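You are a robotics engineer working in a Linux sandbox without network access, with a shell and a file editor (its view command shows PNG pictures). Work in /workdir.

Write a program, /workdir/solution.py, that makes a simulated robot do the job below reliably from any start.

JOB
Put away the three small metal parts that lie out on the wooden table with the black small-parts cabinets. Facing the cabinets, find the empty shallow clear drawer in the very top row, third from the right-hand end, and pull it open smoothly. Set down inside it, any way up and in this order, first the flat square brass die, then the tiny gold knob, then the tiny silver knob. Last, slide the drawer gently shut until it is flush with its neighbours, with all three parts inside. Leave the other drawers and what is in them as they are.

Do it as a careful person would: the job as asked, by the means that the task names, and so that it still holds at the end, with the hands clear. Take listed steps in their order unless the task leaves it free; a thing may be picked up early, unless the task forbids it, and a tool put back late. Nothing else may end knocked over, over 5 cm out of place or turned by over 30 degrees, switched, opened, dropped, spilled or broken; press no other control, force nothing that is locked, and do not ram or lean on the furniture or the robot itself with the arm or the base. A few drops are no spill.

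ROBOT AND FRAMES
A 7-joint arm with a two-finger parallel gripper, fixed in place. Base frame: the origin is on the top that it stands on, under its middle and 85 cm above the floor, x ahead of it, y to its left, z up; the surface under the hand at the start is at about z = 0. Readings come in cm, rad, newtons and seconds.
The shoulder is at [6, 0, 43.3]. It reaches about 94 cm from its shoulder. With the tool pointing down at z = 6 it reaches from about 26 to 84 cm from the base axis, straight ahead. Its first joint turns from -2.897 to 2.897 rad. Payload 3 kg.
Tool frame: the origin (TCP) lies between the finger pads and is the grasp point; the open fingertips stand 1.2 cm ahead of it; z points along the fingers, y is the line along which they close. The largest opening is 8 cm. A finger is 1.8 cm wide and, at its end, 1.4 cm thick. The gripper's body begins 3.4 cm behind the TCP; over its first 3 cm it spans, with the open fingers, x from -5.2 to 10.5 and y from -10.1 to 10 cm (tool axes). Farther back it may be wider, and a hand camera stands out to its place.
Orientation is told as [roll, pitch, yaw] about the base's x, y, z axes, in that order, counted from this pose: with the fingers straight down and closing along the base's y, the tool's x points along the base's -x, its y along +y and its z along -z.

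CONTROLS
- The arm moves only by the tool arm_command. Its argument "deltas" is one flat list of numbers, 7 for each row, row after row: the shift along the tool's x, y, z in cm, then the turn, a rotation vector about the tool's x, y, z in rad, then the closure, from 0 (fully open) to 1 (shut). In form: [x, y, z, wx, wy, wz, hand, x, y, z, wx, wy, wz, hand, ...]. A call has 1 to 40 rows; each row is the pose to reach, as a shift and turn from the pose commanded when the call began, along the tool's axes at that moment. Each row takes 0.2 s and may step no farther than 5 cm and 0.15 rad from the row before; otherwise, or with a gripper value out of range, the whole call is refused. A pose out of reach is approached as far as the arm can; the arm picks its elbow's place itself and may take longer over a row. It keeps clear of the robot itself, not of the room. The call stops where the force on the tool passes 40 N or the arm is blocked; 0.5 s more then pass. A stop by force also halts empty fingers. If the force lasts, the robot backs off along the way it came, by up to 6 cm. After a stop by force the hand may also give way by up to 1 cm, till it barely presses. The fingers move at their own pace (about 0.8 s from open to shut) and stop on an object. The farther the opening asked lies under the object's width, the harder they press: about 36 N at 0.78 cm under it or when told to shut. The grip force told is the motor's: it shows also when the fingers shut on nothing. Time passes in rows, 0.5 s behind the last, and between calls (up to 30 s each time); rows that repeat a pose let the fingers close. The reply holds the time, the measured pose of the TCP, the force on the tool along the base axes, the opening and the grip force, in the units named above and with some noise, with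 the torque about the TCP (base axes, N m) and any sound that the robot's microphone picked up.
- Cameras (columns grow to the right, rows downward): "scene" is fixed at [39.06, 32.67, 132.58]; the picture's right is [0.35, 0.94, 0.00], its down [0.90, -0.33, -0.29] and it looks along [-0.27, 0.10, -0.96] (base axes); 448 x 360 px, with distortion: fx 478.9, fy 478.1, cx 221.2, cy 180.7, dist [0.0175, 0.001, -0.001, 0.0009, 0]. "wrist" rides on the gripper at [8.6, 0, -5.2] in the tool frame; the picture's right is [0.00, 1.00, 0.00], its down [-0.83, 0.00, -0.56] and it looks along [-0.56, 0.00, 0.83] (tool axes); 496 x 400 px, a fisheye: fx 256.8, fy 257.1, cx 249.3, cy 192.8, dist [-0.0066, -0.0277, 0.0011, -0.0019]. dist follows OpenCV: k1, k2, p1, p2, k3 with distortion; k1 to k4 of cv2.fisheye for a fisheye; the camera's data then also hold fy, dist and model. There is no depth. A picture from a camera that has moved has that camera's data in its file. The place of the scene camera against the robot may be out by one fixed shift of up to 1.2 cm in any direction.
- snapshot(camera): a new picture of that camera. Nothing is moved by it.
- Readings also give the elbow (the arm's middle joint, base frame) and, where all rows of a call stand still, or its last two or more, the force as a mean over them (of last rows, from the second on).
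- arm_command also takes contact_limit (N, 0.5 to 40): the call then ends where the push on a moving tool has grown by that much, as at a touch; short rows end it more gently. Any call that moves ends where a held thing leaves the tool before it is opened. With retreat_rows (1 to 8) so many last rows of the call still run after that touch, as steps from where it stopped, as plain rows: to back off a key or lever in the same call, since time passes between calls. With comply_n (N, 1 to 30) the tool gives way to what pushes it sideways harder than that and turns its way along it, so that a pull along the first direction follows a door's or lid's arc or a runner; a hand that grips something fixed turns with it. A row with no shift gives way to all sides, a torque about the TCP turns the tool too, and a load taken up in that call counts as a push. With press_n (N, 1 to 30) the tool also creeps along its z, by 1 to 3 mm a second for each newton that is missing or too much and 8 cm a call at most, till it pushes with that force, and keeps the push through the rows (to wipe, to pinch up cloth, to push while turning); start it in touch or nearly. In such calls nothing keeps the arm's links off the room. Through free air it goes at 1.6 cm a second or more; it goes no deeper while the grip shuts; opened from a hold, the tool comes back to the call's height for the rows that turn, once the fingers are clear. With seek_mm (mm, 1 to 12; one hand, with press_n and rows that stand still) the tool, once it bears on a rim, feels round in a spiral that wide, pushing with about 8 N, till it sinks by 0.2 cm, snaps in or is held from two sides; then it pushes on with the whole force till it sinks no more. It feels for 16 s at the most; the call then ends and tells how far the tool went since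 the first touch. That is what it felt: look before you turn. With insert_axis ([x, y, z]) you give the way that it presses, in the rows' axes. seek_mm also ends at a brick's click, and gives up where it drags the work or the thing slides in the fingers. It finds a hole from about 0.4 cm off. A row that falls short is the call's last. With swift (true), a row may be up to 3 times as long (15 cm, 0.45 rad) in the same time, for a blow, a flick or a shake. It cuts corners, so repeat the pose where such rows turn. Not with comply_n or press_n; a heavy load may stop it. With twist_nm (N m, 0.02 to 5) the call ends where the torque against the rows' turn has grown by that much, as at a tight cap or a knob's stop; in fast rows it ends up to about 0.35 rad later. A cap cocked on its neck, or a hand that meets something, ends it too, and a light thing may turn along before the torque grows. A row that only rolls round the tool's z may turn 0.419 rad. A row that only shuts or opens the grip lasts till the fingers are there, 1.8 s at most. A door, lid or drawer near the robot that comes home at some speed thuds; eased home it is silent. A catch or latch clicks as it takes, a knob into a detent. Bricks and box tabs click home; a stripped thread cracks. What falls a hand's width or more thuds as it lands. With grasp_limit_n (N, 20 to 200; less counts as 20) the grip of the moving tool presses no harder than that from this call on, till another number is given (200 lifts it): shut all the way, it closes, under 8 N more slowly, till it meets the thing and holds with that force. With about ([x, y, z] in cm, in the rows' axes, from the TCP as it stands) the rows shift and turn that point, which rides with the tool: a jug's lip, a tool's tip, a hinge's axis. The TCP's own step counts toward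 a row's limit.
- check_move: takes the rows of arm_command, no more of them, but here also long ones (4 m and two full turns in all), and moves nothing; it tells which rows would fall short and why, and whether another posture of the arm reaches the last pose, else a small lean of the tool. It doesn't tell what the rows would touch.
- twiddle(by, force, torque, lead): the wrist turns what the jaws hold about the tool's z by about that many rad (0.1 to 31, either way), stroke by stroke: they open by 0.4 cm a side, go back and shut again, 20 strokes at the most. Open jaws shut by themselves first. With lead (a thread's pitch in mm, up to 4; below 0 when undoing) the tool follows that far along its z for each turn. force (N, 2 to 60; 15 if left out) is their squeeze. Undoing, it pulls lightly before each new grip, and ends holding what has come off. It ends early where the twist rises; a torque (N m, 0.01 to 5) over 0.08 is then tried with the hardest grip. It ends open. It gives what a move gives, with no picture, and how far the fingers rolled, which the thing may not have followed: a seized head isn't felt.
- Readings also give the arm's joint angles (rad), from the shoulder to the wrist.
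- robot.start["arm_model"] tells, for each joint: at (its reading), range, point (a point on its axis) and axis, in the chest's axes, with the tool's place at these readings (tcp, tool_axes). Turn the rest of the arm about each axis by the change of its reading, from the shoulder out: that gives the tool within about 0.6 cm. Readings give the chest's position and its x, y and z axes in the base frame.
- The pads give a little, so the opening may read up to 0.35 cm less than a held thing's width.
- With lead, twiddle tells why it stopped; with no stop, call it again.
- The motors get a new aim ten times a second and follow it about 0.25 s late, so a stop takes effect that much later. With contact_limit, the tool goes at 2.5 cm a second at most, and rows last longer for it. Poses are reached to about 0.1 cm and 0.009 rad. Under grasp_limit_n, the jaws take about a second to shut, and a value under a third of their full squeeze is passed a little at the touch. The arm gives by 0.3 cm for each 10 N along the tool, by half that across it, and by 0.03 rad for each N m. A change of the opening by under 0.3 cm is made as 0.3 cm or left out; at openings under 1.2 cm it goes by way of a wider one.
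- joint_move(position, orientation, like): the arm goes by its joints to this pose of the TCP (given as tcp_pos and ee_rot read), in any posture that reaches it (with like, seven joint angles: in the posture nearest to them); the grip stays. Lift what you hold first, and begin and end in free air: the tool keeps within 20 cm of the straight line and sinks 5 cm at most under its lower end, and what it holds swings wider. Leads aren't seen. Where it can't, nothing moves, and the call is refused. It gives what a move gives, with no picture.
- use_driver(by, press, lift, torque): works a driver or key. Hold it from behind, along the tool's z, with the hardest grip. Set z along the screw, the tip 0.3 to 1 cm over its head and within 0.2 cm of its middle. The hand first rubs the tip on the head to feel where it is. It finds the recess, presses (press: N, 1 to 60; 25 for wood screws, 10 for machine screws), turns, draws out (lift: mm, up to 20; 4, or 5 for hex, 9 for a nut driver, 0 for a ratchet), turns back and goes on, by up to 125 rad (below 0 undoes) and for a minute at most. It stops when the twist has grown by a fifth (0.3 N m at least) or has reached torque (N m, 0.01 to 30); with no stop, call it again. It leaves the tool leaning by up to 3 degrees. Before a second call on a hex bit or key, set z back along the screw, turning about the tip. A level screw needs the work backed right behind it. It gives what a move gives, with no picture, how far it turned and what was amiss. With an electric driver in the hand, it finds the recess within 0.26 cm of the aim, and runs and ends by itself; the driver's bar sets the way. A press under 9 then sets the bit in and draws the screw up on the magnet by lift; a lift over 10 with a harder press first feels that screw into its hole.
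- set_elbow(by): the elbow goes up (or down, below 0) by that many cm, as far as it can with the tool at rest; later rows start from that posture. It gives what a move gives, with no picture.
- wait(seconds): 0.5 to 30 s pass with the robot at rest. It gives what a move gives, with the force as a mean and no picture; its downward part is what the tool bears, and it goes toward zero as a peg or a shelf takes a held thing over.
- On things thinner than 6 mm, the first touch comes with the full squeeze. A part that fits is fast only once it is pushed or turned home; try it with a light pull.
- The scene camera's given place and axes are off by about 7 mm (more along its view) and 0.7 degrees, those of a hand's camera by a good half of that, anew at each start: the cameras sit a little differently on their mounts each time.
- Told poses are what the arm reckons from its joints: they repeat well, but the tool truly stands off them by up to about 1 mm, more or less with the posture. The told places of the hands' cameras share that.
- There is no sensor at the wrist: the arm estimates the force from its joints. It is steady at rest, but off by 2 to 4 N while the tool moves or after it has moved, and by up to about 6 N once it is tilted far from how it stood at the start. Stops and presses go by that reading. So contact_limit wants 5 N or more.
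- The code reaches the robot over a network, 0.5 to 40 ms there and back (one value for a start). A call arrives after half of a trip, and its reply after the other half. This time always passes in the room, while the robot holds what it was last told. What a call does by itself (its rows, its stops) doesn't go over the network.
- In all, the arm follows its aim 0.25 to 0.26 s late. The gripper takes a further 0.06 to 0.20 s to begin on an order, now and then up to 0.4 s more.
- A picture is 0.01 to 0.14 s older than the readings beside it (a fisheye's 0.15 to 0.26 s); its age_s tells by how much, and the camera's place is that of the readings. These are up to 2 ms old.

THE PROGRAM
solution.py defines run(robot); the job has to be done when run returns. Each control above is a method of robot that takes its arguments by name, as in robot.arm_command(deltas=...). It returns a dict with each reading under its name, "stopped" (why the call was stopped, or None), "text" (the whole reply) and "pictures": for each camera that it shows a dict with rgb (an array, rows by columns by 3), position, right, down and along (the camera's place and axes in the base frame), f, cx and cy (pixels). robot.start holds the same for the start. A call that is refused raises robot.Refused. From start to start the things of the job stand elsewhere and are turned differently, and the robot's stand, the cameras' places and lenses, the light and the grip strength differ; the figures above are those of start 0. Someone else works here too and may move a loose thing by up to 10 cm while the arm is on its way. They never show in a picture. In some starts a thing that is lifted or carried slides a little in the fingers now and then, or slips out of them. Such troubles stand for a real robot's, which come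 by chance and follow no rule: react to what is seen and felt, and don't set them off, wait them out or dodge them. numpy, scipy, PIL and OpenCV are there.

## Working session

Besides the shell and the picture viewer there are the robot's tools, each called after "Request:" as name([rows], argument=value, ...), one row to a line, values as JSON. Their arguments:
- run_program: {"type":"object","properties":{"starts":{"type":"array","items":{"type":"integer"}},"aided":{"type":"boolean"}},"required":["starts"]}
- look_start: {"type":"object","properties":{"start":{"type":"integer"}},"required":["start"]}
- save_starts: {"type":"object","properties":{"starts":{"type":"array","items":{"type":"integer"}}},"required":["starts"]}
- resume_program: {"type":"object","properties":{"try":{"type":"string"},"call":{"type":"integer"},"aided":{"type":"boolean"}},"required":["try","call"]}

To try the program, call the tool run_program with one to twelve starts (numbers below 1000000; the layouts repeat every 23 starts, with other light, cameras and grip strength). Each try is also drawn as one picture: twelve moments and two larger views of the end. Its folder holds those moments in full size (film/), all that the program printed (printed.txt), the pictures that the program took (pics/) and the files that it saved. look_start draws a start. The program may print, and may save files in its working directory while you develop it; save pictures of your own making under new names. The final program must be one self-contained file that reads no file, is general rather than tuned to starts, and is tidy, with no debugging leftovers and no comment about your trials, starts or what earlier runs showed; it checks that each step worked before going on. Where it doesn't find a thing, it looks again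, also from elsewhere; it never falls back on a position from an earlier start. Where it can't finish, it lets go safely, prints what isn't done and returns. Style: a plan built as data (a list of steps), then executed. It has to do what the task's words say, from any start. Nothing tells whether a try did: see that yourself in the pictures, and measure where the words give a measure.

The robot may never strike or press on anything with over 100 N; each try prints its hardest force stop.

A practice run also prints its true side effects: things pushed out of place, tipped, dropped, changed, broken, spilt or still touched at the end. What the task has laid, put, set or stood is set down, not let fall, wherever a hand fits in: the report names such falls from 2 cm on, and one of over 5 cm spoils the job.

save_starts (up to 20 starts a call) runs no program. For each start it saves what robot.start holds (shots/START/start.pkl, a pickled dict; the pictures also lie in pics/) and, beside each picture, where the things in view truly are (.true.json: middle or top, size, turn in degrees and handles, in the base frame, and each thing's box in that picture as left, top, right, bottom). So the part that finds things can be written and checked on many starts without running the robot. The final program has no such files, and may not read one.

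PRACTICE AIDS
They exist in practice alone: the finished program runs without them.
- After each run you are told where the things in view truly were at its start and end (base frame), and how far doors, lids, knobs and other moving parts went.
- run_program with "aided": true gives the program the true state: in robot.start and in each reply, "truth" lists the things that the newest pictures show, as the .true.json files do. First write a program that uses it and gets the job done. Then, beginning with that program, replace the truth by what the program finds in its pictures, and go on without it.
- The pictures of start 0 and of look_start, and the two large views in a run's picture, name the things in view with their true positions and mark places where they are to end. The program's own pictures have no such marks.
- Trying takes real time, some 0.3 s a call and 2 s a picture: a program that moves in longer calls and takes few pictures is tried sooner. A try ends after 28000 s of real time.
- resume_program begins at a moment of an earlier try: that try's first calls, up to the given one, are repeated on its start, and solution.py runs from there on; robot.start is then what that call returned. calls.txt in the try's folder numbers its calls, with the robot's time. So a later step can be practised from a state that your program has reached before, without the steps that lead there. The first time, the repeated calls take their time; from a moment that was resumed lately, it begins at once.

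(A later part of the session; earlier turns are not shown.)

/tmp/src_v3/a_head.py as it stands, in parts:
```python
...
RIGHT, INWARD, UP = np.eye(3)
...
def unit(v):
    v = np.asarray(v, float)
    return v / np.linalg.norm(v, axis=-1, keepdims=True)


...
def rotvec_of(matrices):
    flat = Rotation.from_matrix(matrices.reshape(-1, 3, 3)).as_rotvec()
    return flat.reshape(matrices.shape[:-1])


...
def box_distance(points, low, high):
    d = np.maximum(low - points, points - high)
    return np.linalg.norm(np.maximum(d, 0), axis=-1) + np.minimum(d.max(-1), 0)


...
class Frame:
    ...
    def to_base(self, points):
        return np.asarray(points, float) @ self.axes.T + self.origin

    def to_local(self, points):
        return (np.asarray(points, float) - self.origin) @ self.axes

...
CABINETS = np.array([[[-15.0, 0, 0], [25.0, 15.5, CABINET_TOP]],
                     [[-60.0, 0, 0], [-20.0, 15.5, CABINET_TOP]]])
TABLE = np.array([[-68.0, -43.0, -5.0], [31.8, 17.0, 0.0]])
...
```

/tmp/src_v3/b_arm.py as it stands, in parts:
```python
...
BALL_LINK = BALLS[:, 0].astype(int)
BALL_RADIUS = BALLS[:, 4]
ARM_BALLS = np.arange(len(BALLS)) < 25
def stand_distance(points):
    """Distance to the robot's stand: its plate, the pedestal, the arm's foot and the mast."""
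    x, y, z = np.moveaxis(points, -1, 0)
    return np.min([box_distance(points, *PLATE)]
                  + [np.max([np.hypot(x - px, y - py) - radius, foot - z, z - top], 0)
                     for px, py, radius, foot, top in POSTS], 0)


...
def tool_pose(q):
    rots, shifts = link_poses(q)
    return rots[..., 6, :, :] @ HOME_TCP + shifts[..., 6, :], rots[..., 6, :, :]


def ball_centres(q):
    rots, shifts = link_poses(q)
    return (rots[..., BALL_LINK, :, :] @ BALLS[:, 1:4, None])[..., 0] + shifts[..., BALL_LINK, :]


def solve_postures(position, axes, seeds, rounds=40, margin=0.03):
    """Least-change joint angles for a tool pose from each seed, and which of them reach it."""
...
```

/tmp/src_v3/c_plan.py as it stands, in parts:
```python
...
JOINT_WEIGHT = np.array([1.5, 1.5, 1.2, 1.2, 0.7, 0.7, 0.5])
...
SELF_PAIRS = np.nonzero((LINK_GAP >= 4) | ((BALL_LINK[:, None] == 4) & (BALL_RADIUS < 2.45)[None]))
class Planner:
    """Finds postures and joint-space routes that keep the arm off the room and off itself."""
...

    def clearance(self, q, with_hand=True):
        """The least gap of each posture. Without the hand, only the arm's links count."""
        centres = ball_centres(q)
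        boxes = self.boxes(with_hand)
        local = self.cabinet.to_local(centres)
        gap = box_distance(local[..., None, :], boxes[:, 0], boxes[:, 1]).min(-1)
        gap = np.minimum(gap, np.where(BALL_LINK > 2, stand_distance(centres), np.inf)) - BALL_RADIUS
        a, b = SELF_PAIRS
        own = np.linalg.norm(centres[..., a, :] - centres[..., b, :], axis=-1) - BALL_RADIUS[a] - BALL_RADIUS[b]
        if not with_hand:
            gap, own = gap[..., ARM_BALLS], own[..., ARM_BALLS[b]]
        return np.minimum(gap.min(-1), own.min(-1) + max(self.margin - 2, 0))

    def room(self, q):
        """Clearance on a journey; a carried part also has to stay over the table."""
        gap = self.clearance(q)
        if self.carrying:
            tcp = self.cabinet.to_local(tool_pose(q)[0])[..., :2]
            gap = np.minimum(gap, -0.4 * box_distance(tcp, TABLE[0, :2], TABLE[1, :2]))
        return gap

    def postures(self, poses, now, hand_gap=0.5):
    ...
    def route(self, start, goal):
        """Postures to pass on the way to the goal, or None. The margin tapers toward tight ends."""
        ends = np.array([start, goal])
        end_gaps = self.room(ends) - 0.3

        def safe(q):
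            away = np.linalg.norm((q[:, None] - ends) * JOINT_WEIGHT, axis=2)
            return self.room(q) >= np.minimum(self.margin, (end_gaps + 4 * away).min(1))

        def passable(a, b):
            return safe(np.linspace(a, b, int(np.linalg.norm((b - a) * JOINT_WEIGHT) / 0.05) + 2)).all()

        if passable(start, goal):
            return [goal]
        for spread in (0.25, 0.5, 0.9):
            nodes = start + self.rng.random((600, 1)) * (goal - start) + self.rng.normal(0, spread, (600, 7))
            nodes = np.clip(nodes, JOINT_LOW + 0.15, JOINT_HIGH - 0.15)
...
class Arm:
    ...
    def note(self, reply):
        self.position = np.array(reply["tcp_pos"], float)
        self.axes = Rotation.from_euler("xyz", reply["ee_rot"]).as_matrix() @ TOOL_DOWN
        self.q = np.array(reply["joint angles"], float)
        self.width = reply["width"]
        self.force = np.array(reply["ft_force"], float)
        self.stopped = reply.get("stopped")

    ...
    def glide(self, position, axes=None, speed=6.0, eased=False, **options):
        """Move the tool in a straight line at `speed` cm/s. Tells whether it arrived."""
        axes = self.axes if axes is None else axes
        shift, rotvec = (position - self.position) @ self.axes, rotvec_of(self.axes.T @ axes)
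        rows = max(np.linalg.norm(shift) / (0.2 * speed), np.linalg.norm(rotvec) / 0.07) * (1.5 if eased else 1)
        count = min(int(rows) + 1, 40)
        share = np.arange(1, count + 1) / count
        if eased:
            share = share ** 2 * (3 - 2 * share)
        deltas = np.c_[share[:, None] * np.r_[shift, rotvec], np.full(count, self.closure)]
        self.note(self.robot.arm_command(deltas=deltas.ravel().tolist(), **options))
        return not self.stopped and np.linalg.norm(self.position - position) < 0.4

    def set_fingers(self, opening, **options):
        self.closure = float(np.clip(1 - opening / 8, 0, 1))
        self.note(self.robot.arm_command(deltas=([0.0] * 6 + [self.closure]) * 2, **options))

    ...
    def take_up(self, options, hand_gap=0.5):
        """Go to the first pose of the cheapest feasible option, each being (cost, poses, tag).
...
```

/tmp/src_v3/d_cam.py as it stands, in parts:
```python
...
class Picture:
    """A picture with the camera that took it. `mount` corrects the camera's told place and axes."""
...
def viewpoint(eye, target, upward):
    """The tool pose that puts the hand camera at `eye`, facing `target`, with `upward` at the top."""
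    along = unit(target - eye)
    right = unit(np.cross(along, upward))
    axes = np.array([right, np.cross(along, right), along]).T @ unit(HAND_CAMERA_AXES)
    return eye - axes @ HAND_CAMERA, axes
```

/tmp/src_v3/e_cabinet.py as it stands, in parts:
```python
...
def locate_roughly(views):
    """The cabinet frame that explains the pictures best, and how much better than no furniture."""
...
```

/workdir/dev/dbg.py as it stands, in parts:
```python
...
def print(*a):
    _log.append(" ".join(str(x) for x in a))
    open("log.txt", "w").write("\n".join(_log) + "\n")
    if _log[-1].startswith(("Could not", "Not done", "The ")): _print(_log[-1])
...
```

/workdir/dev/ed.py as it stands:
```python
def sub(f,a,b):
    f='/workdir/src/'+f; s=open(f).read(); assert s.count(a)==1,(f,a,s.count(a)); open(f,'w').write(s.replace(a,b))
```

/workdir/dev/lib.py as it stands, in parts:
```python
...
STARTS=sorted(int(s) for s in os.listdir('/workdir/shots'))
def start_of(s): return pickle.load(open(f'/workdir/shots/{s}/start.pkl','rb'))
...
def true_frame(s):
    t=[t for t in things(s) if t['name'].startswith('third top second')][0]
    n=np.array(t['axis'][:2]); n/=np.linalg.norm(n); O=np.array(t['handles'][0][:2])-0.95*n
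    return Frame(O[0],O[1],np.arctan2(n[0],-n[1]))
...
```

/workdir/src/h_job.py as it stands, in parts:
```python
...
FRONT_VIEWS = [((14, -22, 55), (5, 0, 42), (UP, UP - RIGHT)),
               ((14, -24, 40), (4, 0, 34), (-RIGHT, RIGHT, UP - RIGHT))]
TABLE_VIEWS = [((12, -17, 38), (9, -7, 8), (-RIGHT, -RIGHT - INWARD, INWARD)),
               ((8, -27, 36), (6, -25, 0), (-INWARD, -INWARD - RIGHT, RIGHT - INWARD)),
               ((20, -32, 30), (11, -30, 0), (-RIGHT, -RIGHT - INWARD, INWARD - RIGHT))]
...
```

```bash
cd /workdir && cat > /tmp/p.py <<'E'
import sys; sys.path.insert(0,'dev')
from ed import sub
sub('c_plan.py','''    def clearance(self, q, with_hand=True):
        """The least gap of each posture. Without the hand, only the arm's links count."""
        centres = ball_centres(q)
        boxes = self.boxes(with_hand)
        local = self.cabinet.to_local(centres)
        gap = box_distance(local[..., None, :], boxes[:, 0], boxes[:, 1]).min(-1)
        gap = np.minimum(gap, np.where(BALL_LINK > 2, stand_distance(centres), np.inf)) - BALL_RADIUS
        a, b = SELF_PAIRS
        own = np.linalg.norm(centres[..., a, :] - centres[..., b, :], axis=-1) - BALL_RADIUS[a] - BALL_RADIUS[b]
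        if not with_hand:
            gap, own = gap[..., ARM_BALLS], own[..., ARM_BALLS[b]]
        return np.minimum(gap.min(-1), own.min(-1) + max(self.margin - 2, 0))

    def room(self, q):
        """Clearance on a journey; a carried part also has to stay over the table."""
        gap = self.clearance(q)
        if self.carrying:
            tcp = self.cabinet.to_local(tool_pose(q)[0])[..., :2]
            gap = np.minimum(gap, -0.4 * box_distance(tcp, TABLE[0, :2], TABLE[1, :2]))
        return gap
''','''    def gaps(self, q, with_hand=True):
        """For each posture, the gaps from each ball to each obstacle and to the other balls."""
        centres = ball_centres(q)
        boxes = self.boxes(with_hand)
        to_boxes = box_distance(self.cabinet.to_local(centres)[:, :, None], boxes[:, 0], boxes[:, 1])
        outer = np.dstack([to_boxes, np.where(BALL_LINK > 2, stand_distance(centres), np.inf)]) - BALL_RADIUS[:, None]
        a, b = SELF_PAIRS
        own = np.linalg.norm(centres[:, a] - centres[:, b], axis=2) - BALL_RADIUS[a] - BALL_RADIUS[b]
        if not with_hand:
            outer, own = outer[:, ARM_BALLS], own[:, ARM_BALLS[b]]
        return np.hstack([*outer.transpose(2, 0, 1), own + max(self.margin - 2, 0)])

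    def clearance(self, q, with_hand=True):
        return self.gaps(q, with_hand).min(1)

    def room(self, q):
        """The gaps to keep on a journey; a carried part also has to stay over the table."""
        if not self.carrying:
            return self.gaps(q)
        tcp = self.cabinet.to_local(tool_pose(q)[0])[:, :2]
        return np.c_[self.gaps(q), -0.4 * box_distance(tcp, TABLE[0, :2], TABLE[1, :2])]
''')
sub('c_plan.py','''        """Postures to pass on the way to the goal, or None. The margin tapers toward tight ends."""
        ends = np.array([start, goal])
        end_gaps = self.room(ends) - 0.3

        def safe(q):
            away = np.linalg.norm((q[:, None] - ends) * JOINT_WEIGHT, axis=2)
            return self.room(q) >= np.minimum(self.margin, (end_gaps + 4 * away).min(1))
''','''        """Postures to pass on the way to the goal, or None. A gap's margin tapers toward an end where it is tight."""
        ends = np.array([start, goal])
        gaps = self.room(ends)
        end_gaps = np.maximum(gaps.min(1, keepdims=True), np.minimum(gaps, gaps / 2)) - 0.3

        def safe(q):
            away = np.linalg.norm((q[:, None] - ends) * JOINT_WEIGHT, axis=2, keepdims=True)
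            return (self.room(q) >= np.minimum(self.margin, (end_gaps + 4 * away).min(1))).all(1)
''')
sub('c_plan.py','''    def set_fingers(self, opening, **options):''','''    def has_room(self, poses):
        """Whether the arm would pass these poses with a little room to spare from the robot's own stand.

        The controller keeps the hand off the stand, and on the very limit it swings the elbow far out to do so.
        """
        path = []
        for position, axes in poses:
            for nudge in 0.52 * unit([UP, axes[:, 2] * (1, 1, 0) + 1e-3 * UP, axes[:, 1], -axes[:, 1]]):
                path += [(position, axes), (position + nudge, axes)]
        rows = [[*(position - self.position) @ self.axes, *rotvec_of(self.axes.T @ axes), self.closure]
                for position, axes in path]
        return "robot's body" not in self.robot.check_move(deltas=np.ravel(rows).tolist())["text"]

    def set_fingers(self, opening, **options):''')
sub('c_plan.py','''        self.note(self.robot.arm_command(deltas=deltas.ravel().tolist(), **options))
''','''        before = self.q  # DEBUG
        self.note(self.robot.arm_command(deltas=deltas.ravel().tolist(), **options))
        swing = self.q - solve_postures(self.position, self.axes, before, margin=0)[0][0]  # DEBUG
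        if abs(swing).max() > 0.15: print("swing", swing, self.position)  # DEBUG
''')
E
python3 /tmp/p.py && cat > dev/t8.py <<'E'
from lib import *
import time
from multiprocessing import Pool
class Fake(Arm):
    def __init__(s,S): s.note(S); s.closure=0; s.path=[]
    def hop(s,q): s.path.append((s.q,q)); s.q=q; s.position,s.axes=tool_pose(q); return True
    def rest(s,*a): pass
def one(s):
    S=start_of(s); q0=np.array(S['joint angles']); T=true_frame(s%23)
    F,g=locate_roughly([(Picture(S['pictures'][c]),q0) for c in('scene','wrist')])
    cam=(np.array(S['pictures']['wrist']['position'])-S['tcp_pos'])
    A=Fake(S); cam=cam@A.axes; A.planner=Planner(F,{}); t=time.time(); oks=[]
    for i,(eye,target,tops) in enumerate(FRONT_VIEWS+TABLE_VIEWS):
        fr=A.planner.cabinet
        options=[(0.4*j,[viewpoint(fr.to_base(eye),fr.to_base(target),fr.axes@top)],None) for j,top in enumerate(tops)]
        oks.append(int(bool(A.take_up(options,A.planner.margin)))); A.planner.cabinet=T; A.planner.margin=2.5
    Q=np.vstack([np.linspace(a,b,15) for a,b in A.path]); c=T.to_local(ball_centres(Q))
    gap=(box_distance(c[:,:,None],CABINETS[:,0],CABINETS[:,1]).min(2)-BALL_RADIUS).min(1)
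    return f'{s} ok {oks} hops {len(A.path)} start gap {gap[0]:.1f} least {gap.min():.1f} t {time.time()-t:.1f} cam {cam}'
with Pool(2) as p: print('\n'.join(p.map(one,STARTS)))
E
cd dev && python3 t8.py
```

```text
0 ok [1, 1, 1, 1, 0] hops 8 start gap 8.9 least 3.8 t 0.3 cam [ 8.71 -0.19 -5.27]
1 ok [1, 1, 1, 1, 1] hops 8 start gap 7.4 least 4.5 t 0.2 cam [ 8.86  0.07 -5.23]
2 ok [1, 1, 1, 1, 1] hops 8 start gap 13.0 least 4.5 t 0.2 cam [ 8.77 -0.11 -5.22]
3 ok [1, 1, 1, 1, 1] hops 8 start gap 18.4 least 4.5 t 0.1 cam [ 8.61 -0.19 -5.2 ]
4 ok [1, 1, 1, 1, 1] hops 7 start gap 22.8 least 4.5 t 0.1 cam [ 8.6   0.14 -5.25]
5 ok [1, 1, 1, 1, 0] hops 7 start gap 18.4 least 4.5 t 0.2 cam [ 8.65  0.18 -5.22]
6 ok [1, 1, 1, 1, 1] hops 7 start gap 8.4 least 4.5 t 0.2 cam [ 8.49 -0.01 -5.23]
7 ok [1, 1, 1, 1, 1] hops 8 start gap 14.0 least 4.5 t 0.1 cam [ 8.65 -0.14 -5.19]
8 ok [1, 1, 1, 1, 1] hops 9 start gap 22.7 least 4.5 t 0.1 cam [ 8.49  0.04 -5.22]
9 ok [1, 1, 1, 1, 0] hops 12 start gap 10.0 least 4.3 t 0.9 cam [ 8.44 -0.07 -5.25]
10 ok [1, 1, 1, 1, 0] hops 7 start gap 22.6 least 4.5 t 0.3 cam [ 8.56 -0.1  -5.19]
11 ok [1, 1, 1, 1, 1] hops 8 start gap 23.2 least 4.5 t 0.1 cam [ 8.56  0.11 -5.24]
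12 ok [1, 1, 1, 1, 1] hops 8 start gap 12.6 least 4.3 t 0.1 cam [ 8.53 -0.14 -5.23]
13 ok [1, 1, 1, 1, 1] hops 9 start gap 17.2 least 4.2 t 0.1 cam [ 8.67  0.19 -5.23]
14 ok [1, 1, 1, 1, 1] hops 8 start gap 15.2 least 4.5 t 0.1 cam [ 8.67  0.13 -5.22]
15 ok [1, 1, 1, 1, 1] hops 7 start gap 22.6 least 4.5 t 0.1 cam [ 8.93  0.17 -5.1 ]
16 ok [1, 1, 1, 1, 0] hops 7 start gap 23.5 least 4.5 t 0.2 cam [ 8.52  0.19 -5.24]
17 ok [1, 1, 1, 1, 0] hops 8 start gap 17.6 least 4.5 t 0.2 cam [ 8.67  0.15 -5.22]
18 ok [1, 1, 1, 1, 1] hops 8 start gap 17.5 least 4.6 t 0.1 cam [ 8.55  0.2  -5.2 ]
19 ok [1, 1, 1, 1, 1] hops 8 start gap 17.5 least 4.5 t 0.1 cam [ 8.58  0.12 -5.22]
20 ok [1, 1, 1, 1, 1] hops 9 start gap 10.2 least 4.0 t 0.1 cam [ 8.78  0.07 -5.23]
21 ok [1, 1, 1, 1, 1] hops 8 start gap 22.7 least 4.5 t 0.1 cam [ 8.67  0.13 -5.22]
22 ok [1, 1, 1, 1, 1] hops 7 start gap 18.4 least 4.5 t 0.1 cam [ 8.76  0.08 -5.23]
23 ok [1, 1, 1, 1, 0] hops 7 start gap 22.6 least 4.5 t 0.3 cam [ 8.82 -0.01 -5.26]
24 ok [1, 1, 1, 1, 1] hops 8 start gap 15.5 least 4.5 t 0.1 cam [ 8.83 -0.06 -5.21]
25 ok [1, 1, 1, 1, 1] hops 7 start gap 18.7 least 4.5 t 0.1 cam [ 8.5  -0.01 -5.22]
26 ok [1, 1, 1, 1, 1] hops 8 start gap 11.0 least 4.5 t 0.1 cam [ 8.84 -0.06 -5.25]
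27 ok [1, 1, 1, 1, 1] hops 7 start gap 10.5 least 4.5 t 0.1 cam [ 8.84  0.13 -5.24]
29 ok [1, 1, 1, 1, 1] hops 7 start gap 16.5 least 4.5 t 0.1 cam [ 8.44  0.04 -5.23]
30 ok [1, 1, 1, 1, 1] hops 8 start gap 8.0 least 4.5 t 0.1 cam [ 8.62  0.16 -5.23]
33 ok [1, 1, 1, 1, 0] hops 7 start gap 23.0 least 4.5 t 0.3 cam [ 8.78 -0.09 -5.26]
42 ok [1, 1, 1, 1, 1] hops 8 start gap 9.4 least 4.5 t 0.1 cam [ 8.81 -0.   -5.23]
43 ok [1, 1, 1, 1, 1] hops 7 start gap 15.7 least 4.2 t 0.1 cam [ 8.59  0.17 -5.22]
48 ok [1, 1, 1, 1, 1] hops 7 start gap 18.6 least 4.5 t 0.1 cam [ 8.62 -0.19 -5.18]
56 ok [1, 1, 1, 1, 0] hops 7 start gap 22.6 least 4.5 t 0.3 cam [ 8.8  -0.   -5.26]
66 ok [1, 1, 1, 1, 1] hops 9 start gap 12.1 least 4.5 t 0.1 cam [ 8.56 -0.13 -5.23]
71 ok [1, 1, 1, 1, 1] hops 8 start gap 13.5 least 4.5 t 0.1 cam [ 8.8   0.09 -5.23]
79 ok [1, 1, 1, 1, 0] hops 7 start gap 22.6 least 4.5 t 0.3 cam [ 8.51 -0.12 -5.22]
89 ok [1, 1, 1, 1, 1] hops 8 start gap 13.5 least 4.5 t 0.1 cam [ 8.74 -0.12 -5.19]
126 ok [1, 1, 1, 1, 1] hops 9 start gap 5.0 least 3.7 t 0.1 cam [ 8.5  -0.09 -5.22]
```

```bash
cd /workdir; wc -l src/*.py; cat src/a_head.py src/b_arm.py
```

```text
  103 src/a_head.py
   92 src/b_arm.py
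  248 src/c_plan.py
   92 src/d_cam.py
  118 src/e_cabinet.py
  239 src/f_parts.py
  135 src/g_grasp.py
  530 src/h_job.py
 1557 total
"""Put the brass die, the gold knob and the silver knob away in the empty top drawer.

Lengths are in cm. The cabinet frame has its origin on the table under the middle of the
drawer's front, X to the right of someone facing the cabinets, Y into them and Z up.
"""
import collections
import itertools

import cv2
import numpy as np
from scipy import ndimage
from scipy.optimize import least_squares, minimize
from scipy.sparse.csgraph import dijkstra
from scipy.spatial.transform import Rotation


class Trouble(Exception):
    """A step that could not be done."""


# ---------------------------------------------------------------- geometry

RIGHT, INWARD, UP = np.eye(3)
TOOL_DOWN = np.diag([-1.0, 1.0, -1.0])


def unit(v):
    v = np.asarray(v, float)
    return v / np.linalg.norm(v, axis=-1, keepdims=True)


def turn(rotvec):
    return Rotation.from_rotvec(rotvec).as_matrix()


def rotvec_of(matrices):
    flat = Rotation.from_matrix(matrices.reshape(-1, 3, 3)).as_rotvec()
    return flat.reshape(matrices.shape[:-1])


def tool_axes(heading, tilt, skew=0.0):
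    """Tool axes for fingers that lean by `tilt` from straight down toward `heading` (degrees).

    The hand camera is on the side of `heading`. `skew` then swings the fingers about the tool's x.
    """
    h, t, s = np.radians([heading, tilt, skew])
    return turn([0, 0, h + np.pi]) @ turn([0, t, 0]) @ TOOL_DOWN @ turn([s, 0, 0])


def box_distance(points, low, high):
    d = np.maximum(low - points, points - high)
    return np.linalg.norm(np.maximum(d, 0), axis=-1) + np.minimum(d.max(-1), 0)


def box_entry(origin, rays, low, high):
    """Distance along each ray to the box (inf for a miss) and the axis of the face it meets."""
    with np.errstate(divide="ignore", invalid="ignore"):
        a, b = (low - origin) / rays, (high - origin) / rays
    near = np.minimum(a, b)
    enter, leave = near.max(-1), np.maximum(a, b).min(-1)
    return np.where((enter < leave) & (enter > 0), enter, np.inf), near.argmax(-1)


class Frame:
    """An upright frame: its origin on the table and its turn about the vertical."""

    def __init__(self, x, y, yaw):
        self.pose = np.array([x, y, yaw], float)
        self.origin = np.array([x, y, 0.0])
        self.axes = turn([0, 0, yaw])
        self.heading = np.degrees(yaw)

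    def to_base(self, points):
        return np.asarray(points, float) @ self.axes.T + self.origin

    def to_local(self, points):
        return (np.asarray(points, float) - self.origin) @ self.axes

    def poses(self, moves):
        """Base-frame tool poses for (position, tool axes) given in this frame."""
        return [(self.to_base(position), self.axes @ axes) for position, axes in moves]

    def shifted(self, offset):
        return Frame(*self.to_base(offset)[:2], self.pose[2])


# ---------------------------------------------------------------- the furniture (cabinet frame)

CABINET_TOP = 60.05
CABINETS = np.array([[[-15.0, 0, 0], [25.0, 15.5, CABINET_TOP]],
                     [[-60.0, 0, 0], [-20.0, 15.5, CABINET_TOP]]])
TABLE = np.array([[-68.0, -43.0, -5.0], [31.8, 17.0, 0.0]])
SURROUNDINGS = np.array([[[-200, 16.0, -90], [200, 60, 250]],      # wall
                         [[34.0, -32, -90], [90, 20, 20]],         # machine beside the table
                         [[-200, -200, -90], [-76, 20, 250]]])     # shelving
BAR_DEPTH = 0.27
UPRIGHT_BARS = (-4.85, 4.85, 14.55)
LEVEL_BARS = (52.4, 45.05, 37.8, 30.0, 22.2, 14.85, 7.5)
COLUMNS = (-9.7, 0.0, 9.7, 19.4)
ROWS = (56.2, 48.9, 41.6, 34.3, 26.2, 18.9, 11.6, 4.3)
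TAB_HEIGHT, TAB_WIDTH, TAB_LENGTH = 56.5, 5.57, 1.6
DRAWER_FLOOR, DRAWER_RIM, DRAWER_HALF_WIDTH = 53.2, 59.2, 4.15
DRAWER_TRAVEL = 12.25


# ---------------------------------------------------------------- the arm (base frame)

JOINT_AXES = np.array([[0, 0, 1.0], [0, 1, 0]] * 4)[:7]
JOINT_POINTS = np.array([[6, 0, 43.3], [6, 0, 43.3], [6, 0, 74.9], [14.25, 0, 74.9],
                         [6, 0, 113.3], [6, 0, 113.3], [-2.8, 0, 113.3]])
HOME_TCP = np.array([-2.8, 0, 133.99])
JOINT_LOW = np.array([-2.862, -1.728, -2.862, 0.105, -2.862, -0.576, -3.648])
JOINT_HIGH = np.array([2.862, 1.728, 2.862, 3.037, 2.862, 3.124, 2.077])
PLATE = np.array([[-21.0, -13.5, 7.0], [14.4, 21.3, 10.0]])
POSTS = ((0, 0, 11, 0, 7), (6, 0, 8.6, 10, 24), (-16, 16.3, 3.5, 10, 200))  # x, y, radius, foot, top

# Link, centre (with all joints at zero) and radius of the balls that cover the arm and the hand.
BALLS = np.array([
    (0, 6, 0, 27, 6.5), (0, 6, -3, 35, 6.5), (0, 6, -7.5, 43.3, 6.3),
    (1, 6, 0, 43.3, 6.5), (1, 6, 7.5, 43.3, 6.3), (1, 6, 3.5, 52, 6.5), (1, 6, 0, 60, 6.3),
    (2, 6, 0, 66, 6.3), (2, 10, 3, 71, 6.5), (2, 14.25, 5.8, 74.9, 6.3),
    (3, 14.25, -5.8, 74.9, 6.3), (3, 14.25, 0, 74.9, 6), (3, 10, -3, 79, 6.5), (3, 6, 0, 84, 6.3),
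    (4, 6, 0, 90, 6.3), (4, 6, 3, 95, 5.5), (4, 6, 8, 100, 3.8), (4, 6, 9, 106, 4),
    (4, 6, 8.3, 113.3, 5.3), (4, 6, 4, 113.3, 5.2),
    (5, 6, -0.5, 113.3, 5.2), (5, 1.6, 0, 113.3, 5.5), (5, -2.8, 0, 109.5, 5.2), (5, -2.8, 0, 115, 5),
    (6, -2.8, 0, 119.5, 4.8)]
    + [(6, *(HOME_TCP + (x, y, z)), r) for x, y, z, r in (
        (0, -8, -6, 3.2), (0, -4, -6, 3.2), (0, 0, -6, 3.2), (0, 4, -6, 3.2), (0, 8, -6, 3.2),
        (0, -7, -11, 4), (0, 0, -9.5, 3.8), (0, 7, -9, 3.5), (-3.8, 0, -6.2, 2.7),
        (9.3, 0, -6.3, 2.4), (5.5, 0, -8.5, 2.2), (0, -4.7, -0.6, 2.1), (0, 4.7, -0.6, 2.1), (0, 0, 0, 2.5))])
BALL_LINK = BALLS[:, 0].astype(int)
BALL_RADIUS = BALLS[:, 4]
ARM_BALLS = np.arange(len(BALLS)) < 25


def stand_distance(points):
    """Distance to the robot's stand: its plate, the pedestal, the arm's foot and the mast."""
    x, y, z = np.moveaxis(points, -1, 0)
    return np.min([box_distance(points, *PLATE)]
                  + [np.max([np.hypot(x - px, y - py) - radius, foot - z, z - top], 0)
                     for px, py, radius, foot, top in POSTS], 0)


def link_poses(q):
    """Rotation and shift of each link, for any stack of postures."""
    q = np.asarray(q, float)
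    shape = q.shape[:-1]
    rot, shift = np.broadcast_to(np.eye(3), shape + (3, 3)), np.zeros(shape + (3,))
    rots, shifts = [], []
    for i, point in enumerate(JOINT_POINTS):
        a, b, k = (2, 0, 1) if i % 2 else (0, 1, 2)
        joint = np.zeros(shape + (3, 3))
        joint[..., a, a] = joint[..., b, b] = np.cos(q[..., i])
        joint[..., b, a] = np.sin(q[..., i])
        joint[..., a, b] = -joint[..., b, a]
        joint[..., k, k] = 1
        turned = rot @ joint
        rot, shift = turned, shift + rot @ point - turned @ point
        rots.append(rot)
        shifts.append(shift)
    return np.stack(rots, -3), np.stack(shifts, -2)


def tool_pose(q):
    rots, shifts = link_poses(q)
    return rots[..., 6, :, :] @ HOME_TCP + shifts[..., 6, :], rots[..., 6, :, :]


def ball_centres(q):
    rots, shifts = link_poses(q)
    return (rots[..., BALL_LINK, :, :] @ BALLS[:, 1:4, None])[..., 0] + shifts[..., BALL_LINK, :]


def solve_postures(position, axes, seeds, rounds=40, margin=0.03):
    """Least-change joint angles for a tool pose from each seed, and which of them reach it."""
    q = np.array(seeds, float).reshape(-1, 7)
    low, high = JOINT_LOW + margin, JOINT_HIGH - margin
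    for done in range(rounds + 1):
        rots, shifts = link_poses(q)
        tcp = rots[:, 6] @ HOME_TCP + shifts[:, 6]
        miss = np.hstack([(position - tcp) / 25, rotvec_of(axes @ rots[:, 6].transpose(0, 2, 1))])
        error = np.linalg.norm(miss, axis=1)
        if done == rounds or error.max() < 2e-4:
            break
        axis = (rots @ JOINT_AXES[..., None])[..., 0]
        point = (rots @ JOINT_POINTS[..., None])[..., 0] + shifts
        jacobian = np.concatenate([np.cross(axis, tcp[:, None] - point) / 25, axis], 2)
        free = np.ones_like(q)
        for _ in range(2):
            j = jacobian * free[..., None]
            step = (j @ np.linalg.solve(j.transpose(0, 2, 1) @ j + 2e-3 * np.eye(6), miss[..., None]))[..., 0]
            free = free * ~(((q <= low) & (step < 0)) | ((q >= high) & (step > 0)))
        step *= np.minimum(1, 0.5 / (abs(step).max(1, keepdims=True) + 1e-9))
        q = np.clip(q + step, low, high)
    return q, error < 2e-3
```

```bash
cd /workdir; cat src/g_grasp.py
```

```text
# ---------------------------------------------------------------- grasps

FINGER_TIP, FINGER_HALF = 1.2, 0.9
APPROACH_OPENING = {"die": 6.2, "gold": 3.8, "silver": 3.8}
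HELD_WIDTH = {"die": (3.5, 4.4), "gold": (0.8, 2.4), "silver": (0.8, 2.4)}
LOW_TILT = 50               # from this tilt on, the hand comes in level instead of from above
RIM_HEADINGS = (180, 90, 270)
RAKE_LEAN, RAKE_HEIGHT = 15, 4.48

# `reach` is how far from the TCP the middle of a knob's ball, or of the die on its edge, is held.
Grasp = collections.namedtuple("Grasp", "heading tilt skew reach", defaults=(0, 0.5))


def shell(*sections):
    """Points on a solid that runs through rectangles given as (z, x from, x to, y from, y to)."""
    points = []
    for a, b in zip(sections, sections[1:]):
        for z, x0, x1, y0, y1 in np.linspace(a, b, int(abs(a[0] - b[0]) / 0.5) + 2):
            points += [(x, y, z) for x in (x0, x1) for y in np.linspace(y0, y1, int((y1 - y0) / 0.6) + 2)]
            points += [(x, y, z) for y in (y0, y1) for x in np.linspace(x0, x1, int((x1 - x0) / 0.6) + 2)]
    return np.array(points)


FINGER = shell((1.2, -0.9, 0.9, 0, 1.3), (-0.8, -0.9, 0.9, 0, 1.5), (-2.4, -1.05, 1.05, 0.5, 2.5),
               (-3.7, -1.05, 1.05, 0.5, 2.6))
HAND_BODY = np.vstack([
    shell((-3.6, -1.9, 1.9, -9.5, 9.4), (-4.5, -2.1, 2.1, -10.1, 10), (-8.5, -2.2, 2.2, -9.8, 9.3),
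          (-10.4, -3.0, 3.0, -9.6, 9.0)),
    shell((-4.5, -5.25, -2.8, -1.6, 1.6), (-8, -5.25, -2.8, -1.6, 1.6)),
    shell((0, -1.35, 1.35, -1.55, 1.35), (-2.6, -1.35, 1.35, -1.55, 1.35)) @ turn([0, 0.593, 0]) + HAND_CAMERA])


def finger_points(opening):
    finger = FINGER + (0, opening / 2, 0)
    return np.vstack([finger, finger * (1, -1, 1)])


def hand_gap(pose, opening, cabinet, others):
    """The least gap between the hand and the robot's stand, the cabinets or other parts."""
    points = np.vstack([HAND_BODY, finger_points(opening)]) @ pose[1].T + pose[0]
    gaps = [stand_distance(points), -cabinet.to_local(points)[:, 1] - 0.4]
    gaps += [np.linalg.norm(points - part.centre, axis=1) - (3.2 if part.kind == "die" else 1.5) for part in others]
    return min(gap.min() for gap in gaps)


def path_gap(poses, opening, cabinet, others):
    path = poses[:1] + [pose for leg in zip(poses, poses[1:]) for pose in poses_between(*leg, 3.0, 0.3)]
    return min(hand_gap(pose, opening, cabinet, others) for pose in path)


def grasp_poses(part, grasp, floor=0.25):
    """Tool poses to look at a part from, to pass, and to take it with the fingertips above `floor`.

    Parts are taken near the fingertips, so that they reach down to the drawer's floor.
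    """
    axes = tool_axes(*grasp[:3])
    lean = np.sin(np.radians(grasp.tilt))
    ahead = turn(np.radians(grasp.heading) * UP)[:, 0]
    lowest = max(floor - (finger_points(APPROACH_OPENING[part.kind]) @ axes[2]).min(),
                 floor - 0.1 - (HAND_BODY @ axes[2]).min())
    if on_edge(part):
        position = part.centre + grasp.reach * UP
    elif part.kind == "die":
        position = (part.centre - 2.0 * lean * ahead) * (1, 1, 0) + (lowest + 0.25 * (grasp.tilt < 10)) * UP
    else:
        position = part.centre - grasp.reach * axes[:, 2]
        position[2] = max(position[2], lowest)
    if grasp.tilt >= LOW_TILT:
        look, passing = 4.5 * UP - 13 * ahead, 0.5 * UP - 4 * ahead
    else:
        look = 2.5 * lean * UP - 7 * axes[:, 2]
        passing = 0.4 * look
    return [(position + offset, axes) for offset in (look, passing, 0)]


def usual_grasps(part):
    """Grasps from above that suit setting the part down in the drawer, as (cost, grasp)."""
    if on_edge(part):
        return [(0, Grasp(part.angle + side, tilt, 0, 1.5)) for side in (90, 270) for tilt in (25, 35)]
    inward = np.degrees(np.arctan2(-part.centre[1], 6 - part.centre[0]))
    headings = inward + np.arange(0, 360, 22.5) if part.angle is None else part.angle + np.arange(0, 360, 90)
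    tilts = {33: 0, 20: 0.4, 45: 0.4, 0: 0.9} if part.kind == "die" else {0: 0, 18: 0.3, 33: 0.6, 48: 0.9}
    return [(cost + 0.2 * (1 - np.cos(np.radians(heading - inward))), Grasp(heading, tilt))
            for heading in headings for tilt, cost in tilts.items()]


def low_grasps(part):
    """Nearly level grasps, which reach under the rim of the robot's stand, as (cost, grasp)."""
    if part.kind == "die":
        return [(0, Grasp(part.angle + side, 55)) for side in range(0, 360, 90) if not on_edge(part)]
    grasps = itertools.product(RIM_HEADINGS, (50, 54, 56), (0, -10, 10, -15, 15), (0.5, 0.7, 0.9))
    return [(0, Grasp(*grasp)) for grasp in grasps]


def rake_grasps(die):
    """Grasps by the top of the die on its edge."""
    return [(0, Grasp(die.angle + side, RAKE_LEAN, 0, DIE_HALF + 0.3)) for side in (90, 270)]


def grasp_options(part, grasps, cabinet, others, least_gap=0.3):
    """Those of the (cost, grasp) for which the hand has room, as (cost, poses, grasp)."""
    options, opening = [], APPROACH_OPENING[part.kind]
    for cost, grasp in grasps:
        poses = grasp_poses(part, grasp)
        if part.kind != "die":
            across, _, ahead = (part.centre - poses[-1][0]) @ poses[-1][1]
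            on_pad = min(FINGER_TIP - ahead, FINGER_HALF - abs(across))
            if on_pad < 0.1:
                continue
            cost += 4 * max(0.45 - on_pad, 0)
        if hand_gap(poses[-1], opening, cabinet, others) > least_gap:
            gap = path_gap(poses, opening, cabinet, others)
            if gap > least_gap:
                options.append((cost + 0.5 * max(1.8 - gap, 0), poses, grasp))
    return options


def rake_options(knob, press, cabinet, others):
    """Strokes that pass the die over a knob, lower its far edge behind the ball and draw back.

    The die slopes down ahead of the fingers, and its underside comes `press` below the ball's skin.
    """
    options, drop = [], RAKE_HEIGHT - knob.centre[2]
    for heading, behind in itertools.product(RIM_HEADINGS, np.arange(2.3, 3.9, 0.05)):
        slope = np.arccos((DIE_THICKNESS / 2 + KNOB_RADIUS - press) / np.hypot(drop, behind)) - np.arctan2(behind, drop)
        level, hooked = tool_axes(0, 80), tool_axes(0, min(90 + RAKE_LEAN - np.degrees(slope), 79.6 - 14 * press))
        poses = Frame(*knob.centre[:2], np.radians(heading)).poses([
            ((-19, 0, 11), level), ((-8, 0, 5), level), ((-behind - 0.2, 0, 4.9), level),
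            ((-behind, 0, RAKE_HEIGHT), hooked), ((-behind - 8, 0, RAKE_HEIGHT), hooked),
            ((-behind - 7.7, 0, 6.2), level), ((-19, 0, 11), level)])
        if hand_gap(poses[3], 4, cabinet, others) > 0.36 and path_gap(poses, 4, cabinet, others) > 0.3:
            options.append((3 * behind, poses, None))
    return options
```

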